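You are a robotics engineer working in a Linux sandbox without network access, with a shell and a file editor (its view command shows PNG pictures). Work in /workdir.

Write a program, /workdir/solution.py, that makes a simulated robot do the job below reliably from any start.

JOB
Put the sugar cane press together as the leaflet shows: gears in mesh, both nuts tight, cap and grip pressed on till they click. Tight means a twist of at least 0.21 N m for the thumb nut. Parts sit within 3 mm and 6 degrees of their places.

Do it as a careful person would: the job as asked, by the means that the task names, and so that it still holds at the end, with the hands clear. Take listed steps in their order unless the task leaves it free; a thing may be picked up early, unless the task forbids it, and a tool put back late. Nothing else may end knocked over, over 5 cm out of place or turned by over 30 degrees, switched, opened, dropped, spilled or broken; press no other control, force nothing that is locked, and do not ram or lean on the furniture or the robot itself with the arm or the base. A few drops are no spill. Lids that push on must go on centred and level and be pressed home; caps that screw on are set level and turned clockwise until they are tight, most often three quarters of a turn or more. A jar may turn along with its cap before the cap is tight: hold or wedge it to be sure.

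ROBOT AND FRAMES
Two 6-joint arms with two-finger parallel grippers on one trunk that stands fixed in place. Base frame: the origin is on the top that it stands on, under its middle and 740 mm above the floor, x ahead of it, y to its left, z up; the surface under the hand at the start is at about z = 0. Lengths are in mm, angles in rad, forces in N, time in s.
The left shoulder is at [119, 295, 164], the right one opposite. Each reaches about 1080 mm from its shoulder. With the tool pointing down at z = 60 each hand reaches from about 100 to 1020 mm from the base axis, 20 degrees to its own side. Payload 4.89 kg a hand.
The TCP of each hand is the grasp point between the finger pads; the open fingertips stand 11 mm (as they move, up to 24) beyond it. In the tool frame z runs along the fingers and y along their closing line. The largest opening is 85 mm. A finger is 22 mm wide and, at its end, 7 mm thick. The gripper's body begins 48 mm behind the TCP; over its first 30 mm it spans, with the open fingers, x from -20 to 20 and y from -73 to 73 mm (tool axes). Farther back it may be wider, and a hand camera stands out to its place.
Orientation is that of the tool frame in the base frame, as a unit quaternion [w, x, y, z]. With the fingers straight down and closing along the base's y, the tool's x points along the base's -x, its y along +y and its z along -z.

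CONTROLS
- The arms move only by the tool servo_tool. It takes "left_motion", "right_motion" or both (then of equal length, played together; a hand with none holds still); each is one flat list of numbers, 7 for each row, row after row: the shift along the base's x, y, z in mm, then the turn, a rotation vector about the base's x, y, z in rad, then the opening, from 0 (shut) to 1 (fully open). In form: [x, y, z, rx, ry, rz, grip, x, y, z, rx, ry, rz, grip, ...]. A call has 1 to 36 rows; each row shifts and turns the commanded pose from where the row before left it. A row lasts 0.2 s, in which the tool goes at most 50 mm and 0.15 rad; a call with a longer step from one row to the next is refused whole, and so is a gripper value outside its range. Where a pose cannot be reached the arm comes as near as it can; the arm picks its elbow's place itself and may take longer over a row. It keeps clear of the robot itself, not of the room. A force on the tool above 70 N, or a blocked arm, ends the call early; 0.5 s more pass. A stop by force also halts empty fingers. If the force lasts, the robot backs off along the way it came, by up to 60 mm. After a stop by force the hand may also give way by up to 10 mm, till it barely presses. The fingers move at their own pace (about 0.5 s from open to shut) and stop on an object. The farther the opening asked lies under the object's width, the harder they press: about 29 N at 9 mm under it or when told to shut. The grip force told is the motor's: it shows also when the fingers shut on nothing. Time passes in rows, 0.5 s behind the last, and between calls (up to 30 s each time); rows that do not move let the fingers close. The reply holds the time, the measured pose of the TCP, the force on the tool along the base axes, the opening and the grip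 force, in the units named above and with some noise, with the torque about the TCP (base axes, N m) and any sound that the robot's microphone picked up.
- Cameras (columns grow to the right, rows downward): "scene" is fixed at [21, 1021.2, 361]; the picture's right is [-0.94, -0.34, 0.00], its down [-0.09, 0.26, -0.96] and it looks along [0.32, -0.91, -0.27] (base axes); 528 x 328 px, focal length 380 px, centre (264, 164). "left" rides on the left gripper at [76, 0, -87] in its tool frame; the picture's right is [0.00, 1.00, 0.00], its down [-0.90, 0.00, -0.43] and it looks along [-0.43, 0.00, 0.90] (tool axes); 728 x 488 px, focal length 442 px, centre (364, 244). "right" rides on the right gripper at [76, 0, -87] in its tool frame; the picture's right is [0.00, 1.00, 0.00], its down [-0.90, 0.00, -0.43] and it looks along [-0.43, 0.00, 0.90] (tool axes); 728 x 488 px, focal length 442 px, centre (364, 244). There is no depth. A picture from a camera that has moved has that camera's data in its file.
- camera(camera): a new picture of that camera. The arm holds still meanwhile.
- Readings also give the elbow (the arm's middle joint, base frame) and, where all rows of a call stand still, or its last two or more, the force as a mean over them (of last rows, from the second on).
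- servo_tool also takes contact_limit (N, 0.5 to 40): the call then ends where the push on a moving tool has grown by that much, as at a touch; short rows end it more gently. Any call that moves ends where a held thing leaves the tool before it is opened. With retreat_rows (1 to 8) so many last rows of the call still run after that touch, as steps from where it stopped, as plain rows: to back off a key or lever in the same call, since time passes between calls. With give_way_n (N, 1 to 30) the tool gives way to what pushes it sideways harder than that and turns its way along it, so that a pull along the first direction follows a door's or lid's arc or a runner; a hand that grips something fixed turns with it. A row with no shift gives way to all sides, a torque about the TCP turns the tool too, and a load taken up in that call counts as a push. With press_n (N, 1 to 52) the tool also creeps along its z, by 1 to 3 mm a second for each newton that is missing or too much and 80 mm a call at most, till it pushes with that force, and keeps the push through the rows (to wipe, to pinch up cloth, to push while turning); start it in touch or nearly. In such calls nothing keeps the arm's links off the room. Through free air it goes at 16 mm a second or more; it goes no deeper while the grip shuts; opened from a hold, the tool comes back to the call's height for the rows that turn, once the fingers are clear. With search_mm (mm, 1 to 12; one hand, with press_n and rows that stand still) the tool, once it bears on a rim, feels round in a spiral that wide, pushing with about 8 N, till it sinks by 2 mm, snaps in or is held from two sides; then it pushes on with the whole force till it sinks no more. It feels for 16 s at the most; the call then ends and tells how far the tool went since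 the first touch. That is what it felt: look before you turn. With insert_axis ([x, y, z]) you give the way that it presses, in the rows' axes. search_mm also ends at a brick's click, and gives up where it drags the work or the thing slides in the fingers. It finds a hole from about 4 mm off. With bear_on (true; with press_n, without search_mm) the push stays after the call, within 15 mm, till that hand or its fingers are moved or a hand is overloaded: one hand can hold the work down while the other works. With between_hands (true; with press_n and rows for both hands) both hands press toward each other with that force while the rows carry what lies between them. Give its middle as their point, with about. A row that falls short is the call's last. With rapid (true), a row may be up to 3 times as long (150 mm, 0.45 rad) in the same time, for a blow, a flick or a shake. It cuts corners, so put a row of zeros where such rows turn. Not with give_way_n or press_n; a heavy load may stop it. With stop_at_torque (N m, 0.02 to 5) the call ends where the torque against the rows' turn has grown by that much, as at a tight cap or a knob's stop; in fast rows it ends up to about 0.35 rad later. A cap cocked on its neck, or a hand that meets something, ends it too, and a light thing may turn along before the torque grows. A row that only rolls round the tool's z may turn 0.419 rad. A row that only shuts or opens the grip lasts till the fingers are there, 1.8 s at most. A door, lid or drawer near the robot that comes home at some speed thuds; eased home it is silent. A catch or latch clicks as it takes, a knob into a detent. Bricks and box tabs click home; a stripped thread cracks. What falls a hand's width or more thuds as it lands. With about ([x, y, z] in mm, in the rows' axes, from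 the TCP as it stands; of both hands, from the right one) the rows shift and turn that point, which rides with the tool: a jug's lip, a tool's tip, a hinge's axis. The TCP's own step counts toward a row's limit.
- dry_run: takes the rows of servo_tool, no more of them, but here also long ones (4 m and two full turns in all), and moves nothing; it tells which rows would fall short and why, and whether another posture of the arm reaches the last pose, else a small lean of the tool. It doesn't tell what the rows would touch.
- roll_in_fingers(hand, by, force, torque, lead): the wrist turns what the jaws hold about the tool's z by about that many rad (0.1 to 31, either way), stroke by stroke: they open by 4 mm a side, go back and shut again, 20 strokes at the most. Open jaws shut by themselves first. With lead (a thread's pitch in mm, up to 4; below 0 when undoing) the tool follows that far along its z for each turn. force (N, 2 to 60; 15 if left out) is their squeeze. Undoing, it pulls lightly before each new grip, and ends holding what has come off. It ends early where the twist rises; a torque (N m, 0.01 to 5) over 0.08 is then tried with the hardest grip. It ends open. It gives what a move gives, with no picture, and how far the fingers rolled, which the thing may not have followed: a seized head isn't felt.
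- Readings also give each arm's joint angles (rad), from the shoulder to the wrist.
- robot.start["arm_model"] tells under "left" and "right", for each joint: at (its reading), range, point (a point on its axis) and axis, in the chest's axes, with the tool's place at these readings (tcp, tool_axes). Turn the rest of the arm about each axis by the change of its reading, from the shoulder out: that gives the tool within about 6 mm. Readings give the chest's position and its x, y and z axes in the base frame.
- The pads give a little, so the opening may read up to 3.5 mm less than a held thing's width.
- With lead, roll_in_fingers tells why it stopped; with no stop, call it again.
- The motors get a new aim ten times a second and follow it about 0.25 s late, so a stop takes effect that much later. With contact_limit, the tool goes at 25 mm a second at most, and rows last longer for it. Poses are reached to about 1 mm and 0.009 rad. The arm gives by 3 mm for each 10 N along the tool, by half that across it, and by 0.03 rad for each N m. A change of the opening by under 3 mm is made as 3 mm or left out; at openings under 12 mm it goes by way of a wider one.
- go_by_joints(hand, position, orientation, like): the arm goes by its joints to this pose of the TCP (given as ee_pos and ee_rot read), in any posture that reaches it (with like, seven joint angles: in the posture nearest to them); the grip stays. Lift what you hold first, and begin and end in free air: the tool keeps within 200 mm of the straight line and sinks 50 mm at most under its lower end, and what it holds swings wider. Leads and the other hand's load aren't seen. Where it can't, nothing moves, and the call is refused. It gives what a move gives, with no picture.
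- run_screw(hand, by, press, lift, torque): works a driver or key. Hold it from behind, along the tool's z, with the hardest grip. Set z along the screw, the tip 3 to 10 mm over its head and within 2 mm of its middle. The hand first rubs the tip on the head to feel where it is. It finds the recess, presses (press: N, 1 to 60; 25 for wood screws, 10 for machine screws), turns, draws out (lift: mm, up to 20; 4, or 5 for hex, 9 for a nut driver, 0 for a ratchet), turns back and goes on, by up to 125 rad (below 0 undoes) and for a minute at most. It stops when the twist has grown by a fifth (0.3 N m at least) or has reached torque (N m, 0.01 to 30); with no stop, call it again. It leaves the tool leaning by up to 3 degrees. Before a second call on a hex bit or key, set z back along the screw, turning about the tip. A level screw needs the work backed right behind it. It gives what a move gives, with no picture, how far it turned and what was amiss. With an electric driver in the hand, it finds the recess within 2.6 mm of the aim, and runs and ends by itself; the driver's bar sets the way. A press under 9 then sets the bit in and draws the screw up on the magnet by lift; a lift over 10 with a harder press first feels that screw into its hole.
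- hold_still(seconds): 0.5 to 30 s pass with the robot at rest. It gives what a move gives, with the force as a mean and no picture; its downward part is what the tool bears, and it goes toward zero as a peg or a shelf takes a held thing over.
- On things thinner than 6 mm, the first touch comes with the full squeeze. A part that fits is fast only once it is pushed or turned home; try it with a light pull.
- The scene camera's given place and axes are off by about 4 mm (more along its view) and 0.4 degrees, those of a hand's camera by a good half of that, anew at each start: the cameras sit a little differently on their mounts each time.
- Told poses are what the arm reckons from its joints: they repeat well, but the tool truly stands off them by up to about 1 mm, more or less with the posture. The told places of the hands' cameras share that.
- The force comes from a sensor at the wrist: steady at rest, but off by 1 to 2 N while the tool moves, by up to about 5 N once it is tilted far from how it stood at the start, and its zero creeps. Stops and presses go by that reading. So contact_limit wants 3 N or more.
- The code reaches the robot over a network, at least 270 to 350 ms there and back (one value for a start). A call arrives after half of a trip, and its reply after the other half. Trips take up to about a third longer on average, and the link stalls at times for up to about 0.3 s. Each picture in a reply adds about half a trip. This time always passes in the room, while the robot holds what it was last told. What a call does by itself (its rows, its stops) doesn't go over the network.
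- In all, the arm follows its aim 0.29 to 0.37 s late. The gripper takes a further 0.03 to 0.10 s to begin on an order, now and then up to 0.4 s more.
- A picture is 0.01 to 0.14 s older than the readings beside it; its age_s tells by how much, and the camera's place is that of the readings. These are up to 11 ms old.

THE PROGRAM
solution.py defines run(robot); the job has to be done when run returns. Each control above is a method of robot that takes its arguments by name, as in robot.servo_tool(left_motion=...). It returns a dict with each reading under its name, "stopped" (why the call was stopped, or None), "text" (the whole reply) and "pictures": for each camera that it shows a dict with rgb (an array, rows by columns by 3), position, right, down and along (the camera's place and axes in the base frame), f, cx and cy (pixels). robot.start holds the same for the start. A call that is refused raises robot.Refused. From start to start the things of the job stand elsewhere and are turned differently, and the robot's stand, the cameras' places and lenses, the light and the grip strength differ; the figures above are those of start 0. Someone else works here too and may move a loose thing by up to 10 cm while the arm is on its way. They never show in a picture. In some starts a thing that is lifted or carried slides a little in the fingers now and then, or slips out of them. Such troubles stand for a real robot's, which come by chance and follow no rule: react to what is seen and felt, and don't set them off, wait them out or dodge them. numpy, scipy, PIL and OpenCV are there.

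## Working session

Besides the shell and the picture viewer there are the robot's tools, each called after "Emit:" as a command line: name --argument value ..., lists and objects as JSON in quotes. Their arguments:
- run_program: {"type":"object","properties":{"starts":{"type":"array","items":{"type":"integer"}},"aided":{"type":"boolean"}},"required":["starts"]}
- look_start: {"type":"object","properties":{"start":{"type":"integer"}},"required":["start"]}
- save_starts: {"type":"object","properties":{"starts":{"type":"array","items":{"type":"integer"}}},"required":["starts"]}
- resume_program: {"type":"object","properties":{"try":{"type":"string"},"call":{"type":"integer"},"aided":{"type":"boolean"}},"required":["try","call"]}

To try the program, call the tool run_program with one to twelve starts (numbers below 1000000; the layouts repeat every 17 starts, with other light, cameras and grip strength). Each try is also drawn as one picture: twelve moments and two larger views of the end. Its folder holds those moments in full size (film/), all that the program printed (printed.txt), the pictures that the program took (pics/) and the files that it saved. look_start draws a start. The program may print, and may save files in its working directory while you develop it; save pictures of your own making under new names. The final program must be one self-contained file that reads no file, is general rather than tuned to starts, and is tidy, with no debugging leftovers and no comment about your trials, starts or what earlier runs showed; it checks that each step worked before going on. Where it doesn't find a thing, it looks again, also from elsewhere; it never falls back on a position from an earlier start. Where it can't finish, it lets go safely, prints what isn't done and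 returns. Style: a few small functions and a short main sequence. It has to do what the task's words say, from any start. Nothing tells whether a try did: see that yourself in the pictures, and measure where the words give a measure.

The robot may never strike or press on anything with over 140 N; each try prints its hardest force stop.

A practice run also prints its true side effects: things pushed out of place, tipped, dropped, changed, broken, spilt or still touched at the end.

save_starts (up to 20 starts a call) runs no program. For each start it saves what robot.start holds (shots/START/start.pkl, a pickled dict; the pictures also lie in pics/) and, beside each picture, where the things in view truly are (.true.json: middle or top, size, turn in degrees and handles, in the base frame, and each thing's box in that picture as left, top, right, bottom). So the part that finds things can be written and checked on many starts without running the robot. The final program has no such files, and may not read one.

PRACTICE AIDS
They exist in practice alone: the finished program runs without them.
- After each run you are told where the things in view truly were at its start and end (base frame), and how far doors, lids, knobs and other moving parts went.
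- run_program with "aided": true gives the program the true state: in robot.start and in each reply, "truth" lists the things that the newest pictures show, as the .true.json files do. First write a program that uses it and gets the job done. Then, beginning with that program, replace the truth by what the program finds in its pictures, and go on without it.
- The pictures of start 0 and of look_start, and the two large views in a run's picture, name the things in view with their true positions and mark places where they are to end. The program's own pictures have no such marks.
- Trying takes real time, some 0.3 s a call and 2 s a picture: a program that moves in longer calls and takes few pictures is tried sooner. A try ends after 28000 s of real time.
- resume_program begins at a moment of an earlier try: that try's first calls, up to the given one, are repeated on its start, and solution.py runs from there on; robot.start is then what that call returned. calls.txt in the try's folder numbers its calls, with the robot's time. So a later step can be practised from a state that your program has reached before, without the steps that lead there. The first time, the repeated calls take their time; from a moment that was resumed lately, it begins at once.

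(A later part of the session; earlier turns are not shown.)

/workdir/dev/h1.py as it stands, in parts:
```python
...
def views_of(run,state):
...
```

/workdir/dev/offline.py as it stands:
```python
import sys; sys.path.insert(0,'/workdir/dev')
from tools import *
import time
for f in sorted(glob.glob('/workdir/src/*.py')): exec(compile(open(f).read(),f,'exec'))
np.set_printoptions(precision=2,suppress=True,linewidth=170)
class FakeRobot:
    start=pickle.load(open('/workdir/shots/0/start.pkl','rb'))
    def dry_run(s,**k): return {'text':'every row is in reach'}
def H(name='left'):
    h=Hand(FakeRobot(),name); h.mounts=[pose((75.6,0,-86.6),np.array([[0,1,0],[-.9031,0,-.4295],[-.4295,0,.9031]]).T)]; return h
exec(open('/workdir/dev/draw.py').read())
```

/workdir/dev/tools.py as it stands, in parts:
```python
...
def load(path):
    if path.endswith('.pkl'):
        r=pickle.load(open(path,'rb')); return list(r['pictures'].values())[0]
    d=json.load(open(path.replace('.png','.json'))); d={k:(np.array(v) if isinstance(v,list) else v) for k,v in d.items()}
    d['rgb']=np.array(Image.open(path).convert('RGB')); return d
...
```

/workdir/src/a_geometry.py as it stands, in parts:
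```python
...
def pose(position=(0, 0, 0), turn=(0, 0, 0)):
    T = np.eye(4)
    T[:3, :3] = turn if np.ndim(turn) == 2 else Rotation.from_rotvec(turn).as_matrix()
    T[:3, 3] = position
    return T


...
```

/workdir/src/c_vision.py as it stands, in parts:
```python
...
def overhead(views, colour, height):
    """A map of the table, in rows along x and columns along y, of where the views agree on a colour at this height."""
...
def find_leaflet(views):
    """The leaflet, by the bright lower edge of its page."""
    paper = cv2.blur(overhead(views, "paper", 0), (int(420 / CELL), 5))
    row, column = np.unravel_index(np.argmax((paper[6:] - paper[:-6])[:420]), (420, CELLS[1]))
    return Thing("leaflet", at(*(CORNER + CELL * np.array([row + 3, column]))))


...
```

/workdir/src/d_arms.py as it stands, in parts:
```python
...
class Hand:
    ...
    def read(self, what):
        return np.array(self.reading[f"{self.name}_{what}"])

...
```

```bash
cd /workdir; cat src/g_steps.py; cat dev/main1.py dev/build.py dev/spy.py dev/h1.py
```

```text
# ---------------------------------------------------------------- the leaflet's steps

TIGHT = 0.3     # N m
PITCH = 2.0
PLAY = 0.13     # of a hexagon shaft in its hole, either way
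# Where a part does not go in, it is tried turned (hexagons only) and shifted along the tool's x and y.
TURNS = (0.3, -0.3)
SHIFTS = ((-1, 0), (1, 0), (0, 1), (0, -1), (0, 0), (-2, 0), (2, 0), (1.3, 1.3), (-1.3, -1.3), (1.3, -1.3), (-1.3, 1.3))


def enter(bench, hand, step, goal):
    """Lower the held part a little way into its fit, trying round about. Returns the turn with which it went in."""
    tries = [(0, 0, 0)] + [(turn, 0, 0) for turn in TURNS if step.fit is key_on] + [(0, *xy) for xy in SHIFTS]
    for turn, x, y in tries:
        if (turn, x, y) == (0, 0, 0) or step.kind == "crank":
            check_load(bench, hand)
        start = goal @ at(z=step.entry - step.z + 2.5, yaw=turn) @ inverse(hand.load.pose) @ at(x, y)
        hand.move(start, contact_limit=6)
        hand.settle(start, [hand.load.pose[:3, 3], hand.load.middle])
        hand.rise(-7.5, pace=0.8, contact_limit=4)
        print("   entered", (turn, x, y), round(start[2, 3] - hand.tool[2, 3], 1))
        if start[2, 3] - hand.tool[2, 3] > 2.5 + step.lead_in:
            return turn
        hand.move(at(z=4) @ start)
    raise Trouble(f"the {step.kind} does not go onto its place")


def above_seat(hand, goal):
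    return hand.held.pose[2, 3] - goal[2, 3]


def push_home(hand, step, goal):
    """Lower the held part onto its seat, feeling for the fit where it sticks."""
    for _ in range(3):
        hand.rise(-3 - above_seat(hand, goal), pace=2.5, contact_limit=7)
        print("   above seat", hand.held.pose[:3, 3] - goal[:3, 3])
        if above_seat(hand, goal) < step.drop + 2:
            return
        hand.follow([hand.tool], press_n=10, search_mm=3)
    raise Trouble(f"the {step.kind} does not go down to its seat")


def slide_on(bench, hand, step, goal, twist):
    enter(bench, hand, step, goal)
    push_home(hand, step, goal)


def key_on(bench, hand, step, goal, twist):
    """Slide a hexagon hole onto its shaft, and turn both into line before the part goes down."""
    twist += enter(bench, hand, step, goal @ at(yaw=twist))
    hand.rise(step.entry - step.z - 7.5 - above_seat(hand, goal), contact_limit=7)
    height = at(z=above_seat(hand, goal))
    for yaw in (-np.sign(twist) * PLAY, 0) if abs(twist) > 0.04 else ():
        hand.move(height @ goal @ at(yaw=yaw) @ inverse(hand.load.pose))
    push_home(hand, step, goal)


def screw_on(bench, hand, step, goal, twist):
    enter(bench, hand, step, goal)
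    for _ in range(5):
        hand.reading = hand.robot.roll_in_fingers(hand=hand.name, by=31, torque=TIGHT, lead=PITCH)
        print("   above seat", hand.held.pose[:3, 3] - goal[:3, 3])
        if hand.reading["stopped"]:
            return


def press_on(bench, hand, step, goal, twist):
    hand.heard = ""
    enter(bench, hand, step, goal)
    hand.rise(-above_seat(hand, goal), pace=2.5, contact_limit=7)
    for force in (15, 25, 35):
        hand.follow([hand.tool] * 8, press_n=force)
        print("   above seat", hand.held.pose[:3, 3] - goal[:3, 3])
        if "click" in hand.heard:
            break
    print("   CLICK", "click" in hand.heard)


@dataclass
class Step:
    """Where a part belongs in the base's frame, and how it gets there.

    Its close fit begins at the height entry, and it is in once it has gone lead_in deeper. It may be let go drop above
    its seat. mate is the kind of part onto which it goes, if that has to be looked at first.
    """
    kind: str
    x: float
    z: float
    entry: float
    fit: callable = slide_on
    lead_in: float = 3.0
    drop: float = 0.0
    yaw: float = 0.0
    mate: str = ""

    def goals(self, hand):
        period = 0 if "roller" in self.kind else SHAPES[self.kind].period
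        yaws = np.arange(0, 2 * PI - 0.01, period) if period else ROUND
        return [hand.base @ at(self.x, 0, self.z, self.yaw + yaw) for yaw in yaws]


STEPS = [Step("pan", 0, 30, 45),
         Step("side roller", -48, 32, 45), Step("drive roller", 0, 32, 45), Step("side roller", 48, 32, 45),
         *[Step("spacer", x, 30, 144.5) for x in RODS],
         Step("plate", 0, 119, 144.5),
         *[Step("bushing", x, 119, 132, drop=6) for x in AXES],
         *[Step("washer", x, 129, 144.5, drop=6) for x in RODS],
         *[Step("nut", x, 131, 144.5, screw_on, lead_in=-9) for x in RODS],
         *[Step("gear", x, 133, 148, key_on, yaw=PI / 12, mate="side roller") for x in (-48, 48)],
         Step("gear", 0, 133, 157, key_on, mate="drive roller"),
         Step("crank", 0, 147, 157, key_on, mate="drive roller"),
         Step("cap", 0, 157, 166, press_on, lead_in=-9, mate="drive roller"),
         Step("grip", THROW, 157, 187, press_on, mate="crank")]


def choose(bench, step):
    """Decide which hand takes which of the step's parts and how, first fetching one out if none can be used as it lies."""
    for _ in range(4):
        parts = [thing for thing in bench.loose if thing.kind == step.kind]
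        if not parts:
            raise Trouble(f"no {step.kind} was found")
        move = plan(bench, [part for part in parts if part.upright], step.goals, [0])
        if move:
            return move
        fetch(bench, parts)
    raise Trouble(f"the {step.kind} is hard to get at")


def see_mate(bench, step, move):
    """The pose of the shaft or pin onto which the part goes."""
    mate = min((thing for thing in bench.built if thing.kind == step.mate), key=lambda thing: gap(thing.pose, move.goal))
    move.hand.open_to(move.width + SLACK)
    views = bench.inspect(move.hand, clear_of(mate, move.goal @ move.grasp, move.width))
    seen, clear = locate(mate, views, bench.built, shift=2.5, turn=0.1 if step.kind == "grip" else PI / 6, rise=1)
    if clear < 0.3:
        raise Trouble(f"the {step.mate} was not seen clearly")
    mate.pose = seen.pose
    return seen.pose @ at(THROW * (step.kind == "grip"))


def gear_goal(bench, step, move):
    """The roomiest goal near the planned one that suits the way the held gear's hexagon is turned."""
    goals = [goal for goal in step.goals(move.hand) if abs(wrap(yaw_of(goal) - yaw_of(move.goal))) < 0.6]
    return max(goals, key=lambda goal: room(move.hand, at(z=10) @ goal @ move.grasp, move.width, bench.obstacles()).min())


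def install(bench, step):
    move = choose(bench, step)
    hand = move.hand
    mate = see_mate(bench, step, move) if step.mate else move.goal
    pick(bench, move)
    goal = gear_goal(bench, step, move) if step.kind == "gear" else move.goal
    goal[:2, 3] = mate[:2, 3]
    twist = wrap(yaw_of(mate) - yaw_of(goal), PI / 3) if step.kind == "gear" else 0.0
    carry(bench, hand, goal @ at(yaw=twist))
    step.fit(bench, hand, step, goal, twist)
    let_go(hand)
    part, clear = locate(Thing(step.kind, goal), [hand.look()], bench.built, shift=2, turn=0.02, rise=1)
    bench.built.append(Thing(step.kind, goal))


def put_back(bench):
    """Empty the hands: what one of them holds goes back to where it lay."""
    for hand in bench.hands:
        if hand.load:
            carry(bench, hand, hand.origin)
            set_down(hand, hand.origin)


def do(bench, step):
    """Carry out a step; after any trouble, see where everything is now and try again."""
    for attempt, shift in enumerate((0, 0, 40, -40, 20, -20, 0)):
        try:
            if attempt:
                put_back(bench)
                bench.take_stock(bench.survey(shift))
            return install(bench, step)
        except Trouble as trouble:
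            print(f"TROUBLE {step.kind}: {trouble}")
    raise Trouble(f"the {step.kind} could not be put in its place")
def run(robot):
    global ROBOT
    start_log(); ROBOT=robot=Spy(robot); robot.keep=True
    if STATE: robot.start.setdefault('arm_model',ARM_MODEL)
    bench=Bench(robot); first=0
    try:
        if STATE:
            st=pickle.loads(base64.b64decode(STATE)); load_state(bench,st); first=st['k']
        else:
            bench.get_bearings()
        for k,step in list(enumerate(STEPS))[first:LAST]:
            save_state(bench,k); print('STEP',k,step.kind,step.x)
            do(bench,step)
        save_state(bench,min(LAST,20))
        for h in bench.hands: bench.park(h)
    except Exception: traceback.print_exc(file=sys.stdout)
    flush_shots(); pickle.dump(robot.pics,open('pics.pkl','wb'))
"""python3 dev/build.py [dev main file [last step [state file]]] -> solution.py"""
import sys,glob,base64,pickle
src=''.join(open(f).read() for f in sorted(glob.glob('/workdir/src/*.py')))
if len(sys.argv)>1:
    src+='\n\n'+open('/workdir/dev/draw.py').read()+'\n'+open('/workdir/dev/spy.py').read()
    src+='\n'+open(f'/workdir/dev/{sys.argv[1]}').read()
    src+=f'\nLAST={sys.argv[2] if len(sys.argv)>2 else 99}\nSTATE=None\n'
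    if len(sys.argv)>3:
        b=open(sys.argv[3],'rb').read(); src+=f'STATE={base64.b64encode(b)!r}\nARM_MODEL={pickle.load(open("/workdir/shots/0/start.pkl","rb"))["arm_model"]!r}\n'; print('resume at call',pickle.loads(b)['n'])
open('/workdir/solution.py','w').write(src); compile(src,'solution.py','exec'); print(len(src.splitlines()),'lines')
import sys, pickle, time, traceback
from PIL import Image
np.set_printoptions(precision=2,suppress=True,linewidth=200)
class Spy:
    """logs calls, keeps pictures and the newest truth"""
    def __init__(s,robot):
        s.r=robot; s.start=robot.start; s.Refused=robot.Refused; s.n=0; s.pics=[]; s.truth=robot.start.get('truth'); s.keep=False; s.last=robot.start
    def __getattr__(s,name):
        f=getattr(s.r,name)
        def call(**k):
            r=f(**k); s.n+=1
            if name=='camera':
                s.truth=r.get('truth')
                if s.keep: s.pics.append(dict(hand=k['camera'],n=s.n,pic={a:b for a,b in r['pictures'][k['camera']].items() if a!='rgb'},truth=s.truth,reading={a:b for a,b in s.last.items() if a not in('pictures','truth')}))
            elif name=='dry_run':
                if 'every row is in reach' not in r['text']: print(f'   #{s.n} dry_run:',r['text'][:200])
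            else:
                s.last=r
                h=k.get('hand') or ('left' if 'left_motion' in k else 'right')
                opts={a:b for a,b in k.items() if not a.endswith('_motion')}
                extra=[l for l in r['text'].splitlines() if l.split(':')[0] not in r and l.strip()]
                extra+=[f'{a}={r[a]}' for a in r if a not in KEYS]
                if VERBOSE or r['stopped'] or set(opts)-{'contact_limit'} or extra:
                    print(f"   #{s.n} t={r['time_s']} {name} {h} {opts} pos={r[h+'_ee_pos']} F={r[h+'_ft_force']} M={r[h+'_moment']} open={r[h+'_opening']} | {brief(r['stopped'])} | {extra}")
            return r
        return call
KEYS=['stopped', 'text', 'time_s', 'truth','chest position', 'chest axes', 'pictures', 'arm_model']+[h+k for h in('left_','right_') for k in('ee_pos','ee_rot','ft_force','moment','opening','grip_force','joint angles','elbow')]
VERBOSE=False; STOPLEN=300
def start_log(): sys.stdout=open('log.txt','w',buffering=1)
import base64, zlib, os
SHOTS=[]
def shot(views,things,others=(),label=''):
    for v in views[-1:]:
        try: SHOTS.append(draw(v,things,300,others,pad=18,label=f'{ROBOT.n} '+label))
        except Exception as e: print('shot failed',e)
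def flush_shots():
    for k in range(0,len(SHOTS),24):
        o=np.zeros((4*300,6*300,3),np.uint8)
        for j,i in enumerate(SHOTS[k:k+24]): o[j//6*300:j//6*300+i.shape[0],j%6*300:j%6*300+i.shape[1]]=i[:300,:300]
        Image.fromarray(o[:300*(-(-len(SHOTS[k:k+24])//6))]).save(f'shots{k//24}.png')
NAME={'juice pan':'pan','top plate':'plate','spacer tube':'spacer','bronze bushing':'bushing','gear wheel':'gear','thumb nut':'nut','press crank':'crank','crank grip':'grip','shaft cap':'cap','roller holder':'holder','parts board':'rack'}
def true_of(t):
    c=[u for u in (ROBOT.truth or []) if NAME.get(u['name'],u['name'])==t.kind]
    if not c: return ''
    u=min(c,key=lambda u:np.linalg.norm(t.middle-u['centre'])); return f"true {u['centre']} yaw {u['yaw']} tilt {u.get('tilt')}"
def describe(t): return f"{t.kind} mid {t.middle} yaw {np.degrees(yaw_of(t.pose)):.1f} tilt {np.degrees(np.arccos(min(1,t.pose[2,2]))):.1f}"
def hook(name,after):
    f=globals()[name]
    def g(*a,**k):
        r=f(*a,**k); after(r,*a,**k); return r
    globals()[name]=g
def caller(): return sys._getframe(3).f_code.co_name
def on_locate(r,thing,views,others=(),*a,**k):
    if caller() in ('find','calibrate'): return
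    print(f'  #{ROBOT.n} locate[{caller()}] {describe(r[0])} moved {r[0].middle-thing.middle} clear {r[1]:.2f}',true_of(r[0])); shot(views,[r[0]],[o for o in neighbours(thing,others)],f'{caller()} {r[1]:.2f}')
def on_align(r,thing,views,frame,doubt,others=(),*a,**k):
    if caller() in ('locate','calibrate','camera_offset'): return
    t=Thing(thing.kind,r[0]); c=evidence(t,views,others).mean(); d=inverse(frame)@r[0]@inverse(thing.pose)@frame
    print(f'  #{ROBOT.n} align[{caller()}] {describe(t)}',true_of(t)); shot(views,[t],others,f'{caller()} {c:.2f}')
def on_plan(r,bench,parts,*a):
    if r is None: print('  plan: none',[describe(p) for p in parts]); return
    A,B=r.part.pose@r.grasp,r.goal@r.grasp; o=bench.obstacles(but=r.part)
    print(f'  #{ROBOT.n} plan {r.hand.name} {describe(r.part)} from {r.hand.posture(A)} room {room(r.hand,A,r.width+SLACK,o)} to {B[:3,3]} {r.hand.posture(B)[3:]} room {room(r.hand,at(z=10)@B,r.width+SLACK,o)}')
def on_stock(r,bench,views):
    for t in bench.loose: print('   stock',describe(t))
_ts=Bench.take_stock
def take_stock(b,v): _ts(b,v); on_stock(None,b,v)
Bench.take_stock=take_stock
hook('locate',on_locate); hook('align',on_align); hook('plan',on_plan)
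def save_state(bench,k):
    st=dict(k=k,n=ROBOT.n,**{g:[(t.kind,t.pose) for t in getattr(bench,g)] for g in('fixed','built','loose')},hands=[(h.correction,h.mount,h.base,h.grip) for h in bench.hands])
    pickle.dump(st,open(f'state{k}.pkl','wb')); print(f'== state {k} at call {ROBOT.n} t={ROBOT.last["time_s"]}')
def load_state(bench,st):
    for g in('fixed','built','loose'): setattr(bench,g,[Thing(*t) for t in st[g]])
    for h,(c,m,b,g) in zip(bench.hands,st['hands']): h.correction,h.mounts,h.base,h.grip=c,[m]*10,b,g
    ROBOT.n=st['n']

def brief(t):
    if not t: return ''
    if 'changed by as much as was asked' in t: return 'touch'
    return t[:400]
exec(open('/workdir/dev/offline.py').read())
def views_of(run,state):
    P=pickle.load(open(f'/workdir/runs/{run}/pics.pkl','rb')); st=pickle.load(open(f'/workdir/runs/{run}/{state}.pkl','rb'))
    hs={n:Hand(FakeRobot(),n) for n in('left','right')}
    for h,(c,m,b,g) in zip(hs.values(),st['hands']): h.correction,h.mounts,h.base=c,[m],b
    files=sorted((f for f in glob.glob(f'/workdir/runs/{run}/pics/*.png') if '/000_' not in f),key=lambda f:int(f.split('/')[-1].split('_')[0]))[-len(P):]
    class Lazy:
        ns=[p.get('n') for p in P]
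        def __len__(s): return len(P)
        def call(s,n): return s[s.ns.index(n)]
        def upto(s,n,k=2): i=max(j for j,m in enumerate(s.ns) if m<=n); return s[i-k+1:i+1]
        def __getitem__(s,i):
            if isinstance(i,slice): return [s[j] for j in range(len(P))[i]]
            p=P[i]; h=hs[p['hand']]; h.reading=p['reading']; pic=dict(p['pic'])
            if 'rgb' not in pic: pic['rgb']=np.array(Image.open(files[i]).convert('RGB'))
            v=View(pic,h); v.truth=p['truth']; v.n=p.get('n'); return v
    return hs,Lazy(),st
if __name__=='__main__':
    hs,V,st=views_of('015_start1','state12'); ims=[]
    for i,v in enumerate(V):
        for x in AXES:
            top=apply(v.hand.base,(x,0,150 if x else 158)); d=np.linalg.norm(v.camera[:3,3]-top); uv=v.project(top)
            if d<175 and v.shows(uv,40) and v.open_ground[v.cells(uv)]:
                u=uv.astype(int); im=cv2.resize(np.uint8(v.image[u[1]-40:u[1]+40,u[0]-40:u[0]+40]),None,fx=3.75,fy=3.75,interpolation=cv2.INTER_CUBIC); cv2.putText(im,f'{i} {x} d{d:.0f}',(3,12),0,.45,(255,255,0)); ims.append(im)
    ims+= [ims[0]*0]*(-len(ims)%6)
    Image.fromarray(np.vstack([np.hstack(ims[i:i+6]) for i in range(0,len(ims),6)])).save('/workdir/pics/m.png')
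```

View /workdir/start0/pics/000_scene.png

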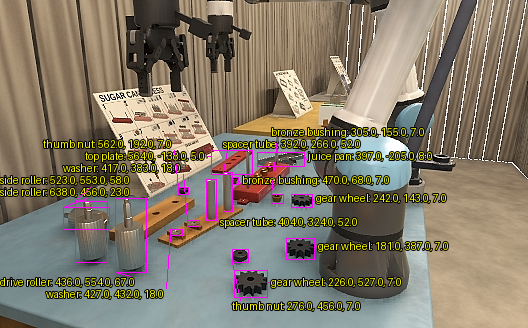

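```bash
cd /workdir; ls runs | tail -20; ls runs/019_start3 | head -50; cat dev/offline.py; cat dev/draw.py; cat dev/lg.py; cat dev/data.py; ls dev; df -h /workdir | tail -1; free -m
```

```text
012_start15
012_start16
012_start6
012_start7
012_start8
012_start9
013_start1
014_start1
015_start1
016_start1
017_start1
018_start1
019_start0
019_start1
019_start2
019_start3
019_start4
019_start5
019_start6
019_start7
calls.txt
film
film.png
log.txt
pics
pics.pkl
printed.txt
shots0.png
shots1.png
shots2.png
shots3.png
solution.py
state0.pkl
state1.pkl
state10.pkl
state11.pkl
state12.pkl
state13.pkl
state14.pkl
state15.pkl
state16.pkl
state17.pkl
state2.pkl
state3.pkl
state4.pkl
state5.pkl
state6.pkl
state7.pkl
state8.pkl
state9.pkl
import sys; sys.path.insert(0,'/workdir/dev')
from tools import *
import time
for f in sorted(glob.glob('/workdir/src/*.py')): exec(compile(open(f).read(),f,'exec'))
np.set_printoptions(precision=2,suppress=True,linewidth=170)
class FakeRobot:
    start=pickle.load(open('/workdir/shots/0/start.pkl','rb'))
    def dry_run(s,**k): return {'text':'every row is in reach'}
def H(name='left'):
    h=Hand(FakeRobot(),name); h.mounts=[pose((75.6,0,-86.6),np.array([[0,1,0],[-.9031,0,-.4295],[-.4295,0,.9031]]).T)]; return h
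exec(open('/workdir/dev/draw.py').read())
def draw(view,things,size=330,others=(),pad=14,label='',dots=True):
    uv=np.vstack([view.project(apply(t.pose,view.edges_of(t,[o for o in others if o is not t])[0])) for t in things]+[view.project(things[0].middle)[None]])
    lo=np.clip(uv.min(0)-pad,0,view.size-20).astype(int); hi=np.maximum((uv.max(0)+pad).astype(int),lo+20)
    crop=np.uint8(np.clip(view.image[lo[1]:hi[1],lo[0]:hi[0]],0,255)); k=min(size/max(crop.shape[:2]),6)
    im=cv2.resize(crop,None,fx=k,fy=k,interpolation=cv2.INTER_CUBIC)
    for u in uv if dots else []: cv2.circle(im,tuple(np.round(((u-lo+.5)*k-.5)*16).astype(int)),11,(0,255,0),-1,cv2.LINE_AA,4)
    if label: cv2.putText(im,label,(3,12),0,.42,(255,255,0),1)
    return im
#!/usr/bin/env python3
"""lg.py run from to [width] [drop-regex]"""
import sys,re,ast
run,a,b=sys.argv[1],int(sys.argv[2]),int(sys.argv[3]); W=int(sys.argv[4]) if len(sys.argv)>4 else 190; drop=sys.argv[5] if len(sys.argv)>5 else 'dry_run|stock|== state|align\\['
on=a<0
for l in open(f'/workdir/runs/{run}/log.txt'):
    l=l.rstrip()
    m=re.match(r'STEP (\d+)',l)
    if m: on=a<=int(m[1])<=b
    if not on or re.search(drop,l): continue
    m=re.match(r'\s+#(\d+) t=(\S+) (\w+) (\w+) (\{.*?\}) pos=(\[.*?\]) F=(\[.*?\]) M=(\[.*?\]) open=(\S+) \| (.*?) \| (\[.*\])$',l)
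    if m:
        ex=[e for e in ast.literal_eval(m[11]) if not re.match('(left|right)_mean|(left|right) joints allow|stops so far|stopped in|hardest press',e)]
        o=ast.literal_eval(m[5]); cl=o.pop('contact_limit',None); o.pop('hand',None)
        if not(ex or m[10].strip() or o): continue
        l=f"  #{m[1]} {m[4][0]} {o or ''} {'cl%g'%cl if cl else ''} {m[6]} F{m[7]} o{m[9]} {m[10].replace('; the commanded pose is now the measured one','')} {ex or ''}"
    l=re.sub(' +',' ',l).replace(' tilt 0.0','').replace('[ ','[').replace(' ]',']')
    print(l[:W])
exec(open('/workdir/dev/offline.py').read())
def data(s):
    S=pickle.load(open(glob.glob(f'/workdir/runs/01[12]_start{s}/survey.pkl')[0],'rb'))
    hs={n:Hand(FakeRobot(),n) for n in('left','right')}; views=[]; truth=[]
    for v in S:
        h=hs[v['hand']]; h.reading=v['reading']; w=View(v['pic'],h); h.mounts.append(inverse(h.tool)@w.told); views.append(w)
        for t in v['truth']:
            if not any(u['name']==t['name'] and np.linalg.norm(np.subtract(u['centre'],t['centre']))<3 for u in truth): truth.append(t)
    return hs,views,truth
def world(s):
    hs,views,truth=data(s); K,C=pickle.load(open(f'/workdir/dev/world{s}.pkl','rb'))
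    for n in hs: hs[n].correction=C[n]
    return hs,views,truth,[Thing(k.replace('arm base','post'),T) for k,T in K]
build.py
c1.py
collect.py
d1.py
data.py
draw.py
explib.py
f1.py
f2.py
f3.py
f4.py
fix0.pkl
h1.py
h2.py
h3.py
k1.py
k2.py
layouts.py
lg.py
m1.py
m2.py
main1.py
measure.py
mon.sh
offline.py
s1.py
s2.py
spy.py
state17_fix.pkl
survey_prog.py
t.py
t2.py
tools.py
world0.pkl
world1.pkl
world10.pkl
world11.pkl
world13.pkl
world14.pkl
world15.pkl
world2.pkl
world3.pkl
world4.pkl
world5.pkl
world6.pkl
world7.pkl
world8.pkl
world9.pkl
/dev/vda        252G  3.3G   78G   4% /
               total        used        free      shared  buff/cache   available
Mem:            3984         280        3778          13          99        3704
Swap:              0           0           0
```

```bash
cd /workdir; for s in 0 1 2 3 4 5 6 7; do echo "== $s"; grep -n -B3 "slipped out" runs/019_start$s/log.txt | grep -E "left the tool|slipped out|locate\[pick" | cut -c1-330; done; grep -h "heard=" runs/019_start*/log.txt | grep -o "heard=[^,]*" | sort | uniq -c
```

```text
== 0
72-   #74 t=192.9 servo_tool right {} pos=[424.2, -187.0, 188.1] F=[1.0, -0.3, 0.0] M=[0.03, 0.16, 0.01] open=0.0 | stopped in row 5 (right hand): the held thing left the tool; the commanded pose is now the measured one | ["right joints allow a turn about the tool's z of=[3.84, -2.094]", 'stopped in row 5 (right hand)=the held t
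73:TROUBLE pan: the pan has slipped out of the fingers
154-   #148 t=361.5 servo_tool left {} pos=[534.5, 428.7, 330.0] F=[0.2, 0.2, 0.1] M=[-0.02, 0.03, 0.01] open=0.0 | stopped in row 9 (left hand): the held thing left the tool; the commanded pose is now the measured one | ["left joints allow a turn about the tool's z of=[2.967, -2.967]", 'heard=thud', 'stopped in row 9 (left hand
155:TROUBLE side roller: the side roller has slipped out of the fingers
== 1
239-   #223 t=544.8 servo_tool right {} pos=[468.8, -150.3, 220.0] F=[0.1, -0.6, 0.1] M=[0.08, 0.0, 0.0] open=0.0 | stopped in row 20 (right hand): the held thing left the tool; the commanded pose is now the measured one | ["right joints allow a turn about the tool's z of=[3.142, -2.793]", 'stopped in row 20 (right hand)=the hel
240:TROUBLE plate: the plate has slipped out of the fingers
== 2
204-   #194 t=472.8 servo_tool left {} pos=[346.6, 276.2, 266.1] F=[-0.1, 0.2, -0.5] M=[-0.04, -0.01, -0.02] open=0.0 | stopped in row 5 (left hand): the held thing left the tool; the commanded pose is now the measured one | ["left joints allow a turn about the tool's z of=[2.967, -2.967]", 'stopped in row 5 (left hand)=the held
205:TROUBLE spacer: the spacer has slipped out of the fingers
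== 3
92-   #91 t=242.3 servo_tool left {} pos=[268.3, 171.4, 271.9] F=[0.3, -0.3, -0.7] M=[0.02, 0.06, -0.01] open=0.0 | stopped in row 4 (left hand): the held thing left the tool; the commanded pose is now the measured one | ["left joints allow a turn about the tool's z of=[2.967, -3.142]", 'stopped in row 4 (left hand)=the held thi
93:TROUBLE side roller: the side roller has slipped out of the fingers
801-   #764 t=1922.9 servo_tool right {} pos=[484.7, -399.5, 197.9] F=[-0.8, 0.8, -0.5] M=[-0.1, -0.13, -0.03] open=0.0 | stopped in row 5 (right hand): the held thing left the tool; the commanded pose is now the measured one | ["right joints allow a turn about the tool's z of=[2.967, -2.967]", 'stopped in row 5 (right hand)=the
802:TROUBLE nut: the nut has slipped out of the fingers
876-   #840 t=2119.9 servo_tool right {} pos=[491.7, -404.0, 46.6] F=[1.4, 0.9, -0.5] M=[-0.1, 0.2, 0.07] open=0.0 | stopped in row 1 (right hand): the held thing left the tool; the commanded pose is now the measured one | ["right joints allow a turn about the tool's z of=[2.793, -3.142]", 'stopped in row 1 (right hand)=the held
877:TROUBLE nut: the nut has slipped out of the fingers
1072-   #1035 t=2704.2 servo_tool right {} pos=[169.6, -610.7, 270.0] F=[-0.1, 1.0, -2.5] M=[0.06, -0.09, -0.06] open=0.0 | stopped in row 7 (right hand): the held thing left the tool; the commanded pose is now the measured one | ["right joints allow a turn about the tool's z of=[2.793, -3.142]", 'heard=thud', 'stopped in row 7 
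1073:TROUBLE crank: the crank has slipped out of the fingers
== 4
== 5
== 6
648-   #601 t=1704.4 servo_tool right {} pos=[379.7, -64.8, 216.1] F=[0.0, -0.9, 0.0] M=[0.14, 0.0, -0.04] open=0.0 | stopped in row 20 (right hand): the held thing left the tool; the commanded pose is now the measured one | ["right joints allow a turn about the tool's z of=[0.873, -5.061]", 'stopped in row 20 (right hand)=the h
649:TROUBLE crank: the crank has slipped out of the fingers
== 7
      1 heard=snap']
      3 heard=thud'
```

```bash
cd /workdir; cat dev/layouts.py | head -40; ls pics | head -80; python3 - <<'E'
import pickle
P=pickle.load(open('/workdir/runs/019_start3/pics.pkl','rb'))
print(P[3]['truth'][:3])
print(P[-1]['truth'][:3])
E
```

```text
import json,glob,numpy as np,pickle
import cv2
from PIL import Image
def things(s):
    th=[]
    for f in sorted(glob.glob(f'/workdir/shots/{s}/pics/*.true.json')):
        for t in json.load(open(f))['things']:
            if not any(u['name']==t['name'] and np.linalg.norm(np.subtract(u.get('centre',u.get('top')),t.get('centre',t.get('top'))))<2 for u in th): th.append(t)
    return th
if __name__=='__main__':
    ims=[]
    for s in range(17):
        im=np.full((300,480,3),255,np.uint8)
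        P=lambda x,y:(int(240-y/3),int(290-x/3))
        for sg in (1,-1):
            cv2.circle(im,P(60,420*sg),25,(0,0,255),1); cv2.circle(im,P(60,420*sg),int(262/3),(200,200,255),1)
        for t in things(s):
            c=t.get('centre',t.get('top')); sz=t['size']; a=np.radians(t['yaw'])
            w,h=(sz[0],sz[1]) if t.get('tilt',0)<45 else (sz[2],sz[1])
            pts=[P(c[0]+u*w/2*np.cos(a)-v*h/2*np.sin(a),c[1]+u*w/2*np.sin(a)+v*h/2*np.cos(a)) for u,v in((1,1),(1,-1),(-1,-1),(-1,1))]
            cv2.polylines(im,[np.array(pts)],True,(200,0,0) if sz[2]>80 else (0,0,0),1)
            cv2.putText(im,t['name'].split()[-1][:3] if 'gear' not in t['name'] else 'gr',P(c[0],c[1]-10),0,.3,(0,120,0),1)
        cv2.putText(im,str(s),(3,14),0,.5,(0,0,0),1); cv2.rectangle(im,(0,0),(479,299),(100,100,100),1)
        ims.append(im)
    import sys; sys.path.insert(0,'/workdir/dev')
    from tools import sheet
    sheet(ims[:9],3,'/workdir/pics/m.png'); sheet(ims[9:],3,'/workdir/pics/m1.png')
leaf.png
leaf0.png
leaf1.png
leaf2.png
leaf3.png
leaf4.png
leaf5.png
leaf6.png
leaf7.png
leaf8.png
leafall.png
m.png
m1.png
m2.png
[{'name': 'juice pan', 'centre': [368.0, -462.0, 8.0], 'size': [176.0, 91.0, 15.0], 'yaw': -92.0, 'tilt': 0, 'foot_top_z': [0.0, 15.0]}, {'name': 'side roller', 'centre': [554.0, -74.0, 58.0], 'size': [46.0, 46.0, 116.0], 'yaw': 123.0, 'tilt': 0, 'foot_top_z': [0.0, 116.0]}, {'name': 'drive roller', 'centre': [584.0, 136.0, 67.0], 'size': [46.0, 46.0, 134.0], 'yaw': 161.0, 'tilt': 0, 'foot_top_z': [0.0, 134.0]}]
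[{'name': 'juice pan', 'centre': [364.0, -150.0, 38.0], 'size': [176.0, 91.0, 15.0], 'yaw': -90.0, 'tilt': 0, 'foot_top_z': [30.0, 45.0]}, {'name': 'side roller', 'centre': [380.0, -198.0, 90.0], 'size': [46.0, 46.0, 116.0], 'yaw': 46.0, 'tilt': 0, 'foot_top_z': [32.0, 148.0]}, {'name': 'drive roller', 'centre': [380.0, -150.0, 99.0], 'size': [46.0, 46.0, 134.0], 'yaw': 91.0, 'tilt': 0, 'foot_top_z': [32.0, 166.0]}]
```

```bash
cd /workdir; python3 dev/layouts.py; python3 - <<'E'
from PIL import Image
a,b=Image.open('/workdir/pics/m.png'),Image.open('/workdir/pics/m1.png'); print(a.size,b.size)
E
python3 dev/lg.py 019_start6 17 17 260 | head -60
```

```text
(1440, 900) (1440, 900)
STEP 17 crank 0
 #581 plan right crank mid [268.91 -61.03 19.75] yaw 20.0 from [387.52 1.11 26.25 0. 0. 0.4] room [6.02 21.2 80.45] to [379.92 -64.35 173.06] [0. -0. 2.12] room [13.44 30. 110.36]
 #587 locate[see_mate] drive roller mid [380.33 -50.04 99.74] yaw -90.3 moved [-0.93 0.03 0.64] clear 0.57 true [380.0, -50.0, 99.0] yaw 31.0 tilt 0
 #593 locate[pick] crank mid [268.7 -60.55 20.09] yaw 20.0 moved [-0.2 0.48 0.34] clear 0.73 true [270.0, -60.0, 20.0] yaw 20.0 tilt 0
 #601 r [379.7, -64.8, 216.1] F[0.0, -0.9, 0.0] o0.0 stopped in row 20 (right hand): the held thing left the tool 
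TROUBLE crank: the crank has slipped out of the fingers
 #638 plan right crank mid [240.35 37.8 19.75] yaw -172.6 from [510.81 1.13 26.25 0. 0. 0.74] room [30. 18.77 42.22] to [379.92 -64.35 173.06] [-0. 0. -1.02] room [13.44 30. 109.73]
 #644 locate[see_mate] drive roller mid [379.6 -50.53 100.25] yaw -107.5 moved [-0.73 -0.49 0.5] clear 0.58 true [380.0, -50.0, 99.0] yaw 11.0 tilt 0
 #650 locate[pick] crank mid [239.41 37.55 20.29] yaw -172.5 moved [-0.94 -0.25 0.54] clear 0.77 true [239.0, 38.0, 20.0] yaw -173.0 tilt 0
 still 0.74 sunk 0.74 by 0.0 shifted 0.74 [0.02 0. 0.65] [-0. -0.35 0.]
 #658 r cl4 [379.6, -65.0, 183.8] F[0.1, -0.6, -1.7] o27.6 touch 
 entered (0, 0, 0) 2.2
 still 0.74 sunk 0.74 by 0.0 shifted 0.74 [0.22 -0. 0.87] [0. -0.82 0.]
 #668 r cl4 [383.4, -64.4, 184.0] F[0.3, -0.3, -1.9] o27.6 touch 
 entered (0.3, 0, 0) 2.0
 still 0.72 sunk 0.72 by 0.0 shifted 0.70 [0.45 0. 0.42] [0. -0.67 -0.]
 entered (-0.3, 0, 0) 7.9
 #682 r cl7 [379.8, -64.4, 174.7] F[-0.3, -0.7, -1.9] o27.6 touch 
 above seat [0.18 0.54 1.23]
 #685 locate[install] crank mid [379.36 -100.93 169.11] yaw -89.9 moved [-0.32 0.6 2.55] clear 0.78 true [380.0, -102.0, 168.0] yaw -90.0 tilt 1
```

View /workdir/pics/m1.png

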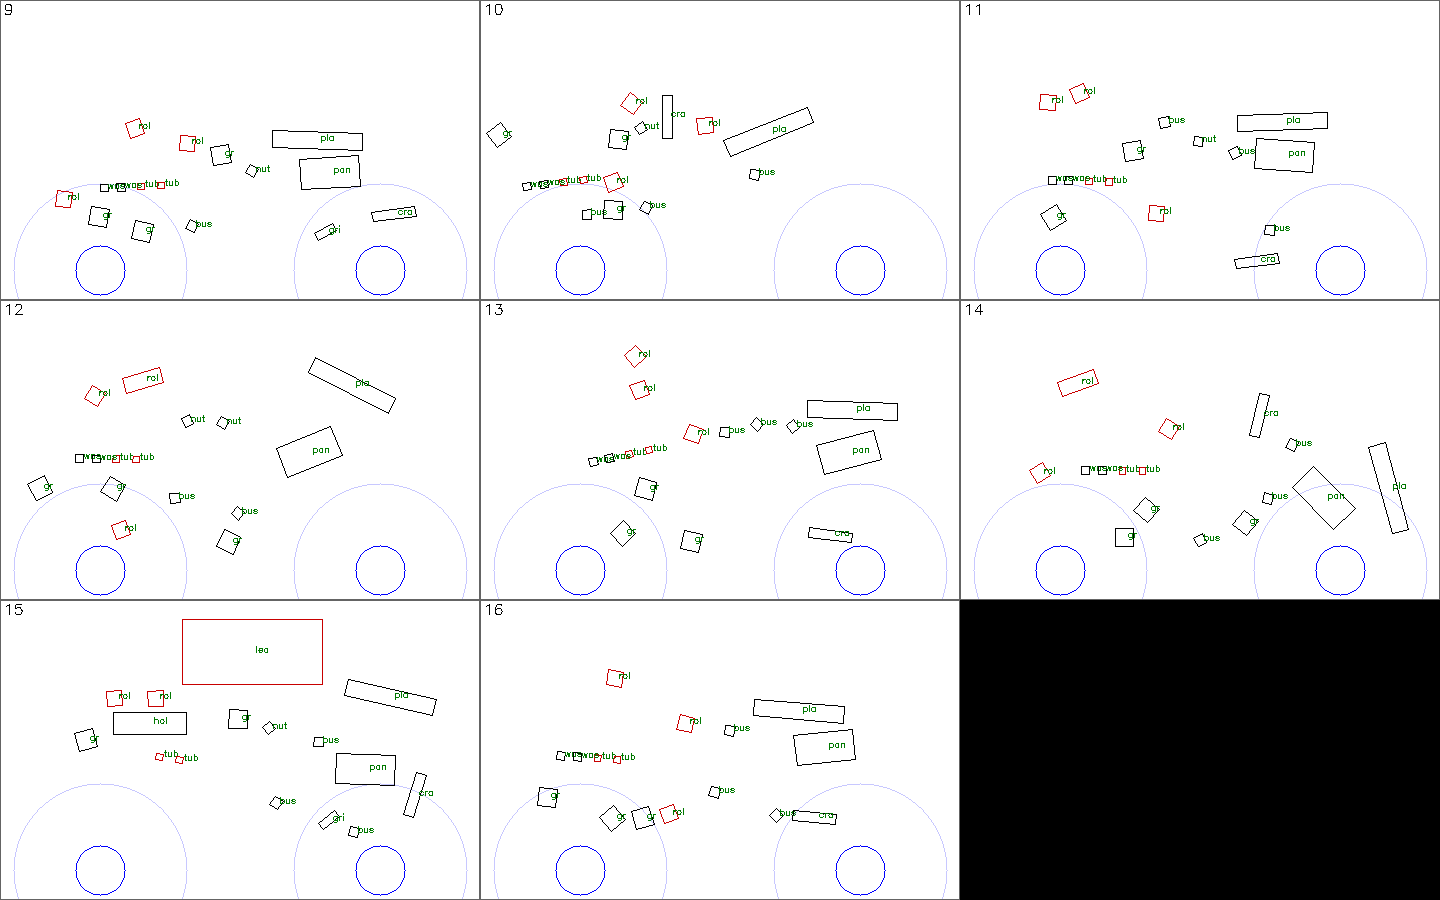

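```bash
cd /workdir; cp -r src /tmp/src_019; cat > dev/l1.py <<'E'
__name__='x'; exec(open('/workdir/dev/h1.py').read())
ims=[]
for s in range(8):
    hs,V,st=views_of(f'019_start{s}','state0'); vs=V[:16]
    tr=[t for i in range(len(V.ns)) for t in (pickle.load(open(f'/workdir/runs/019_start{s}/pics.pkl','rb'))[i]['truth'] if i<0 else [])]
    P=pickle.load(open(f'/workdir/runs/019_start{s}/pics.pkl','rb'))
    tr=[t for p in P for t in p['truth'] if 'leaf' in t['name']][:1]
    print(s,find_leaflet(vs).pose[:2,3],tr)
    m=overhead(vs,'paper',0); ims.append(np.uint8(255*m[::-1,::-1][:230,100:680]))
Image.fromarray(np.vstack([np.hstack(ims[i:i+2]) for i in range(0,8,2)])).save('/workdir/pics/m.png')
E
python3 dev/l1.py
```

```text
0 [618.  50.] []
1 [618. -48.] []
2 [618.   2.] []
3 [ 614. -152.] []
4 [614.   8.] []
5 [ 600. -128.] []
6 [602.  12.] []
7 [610.   4.] []
```

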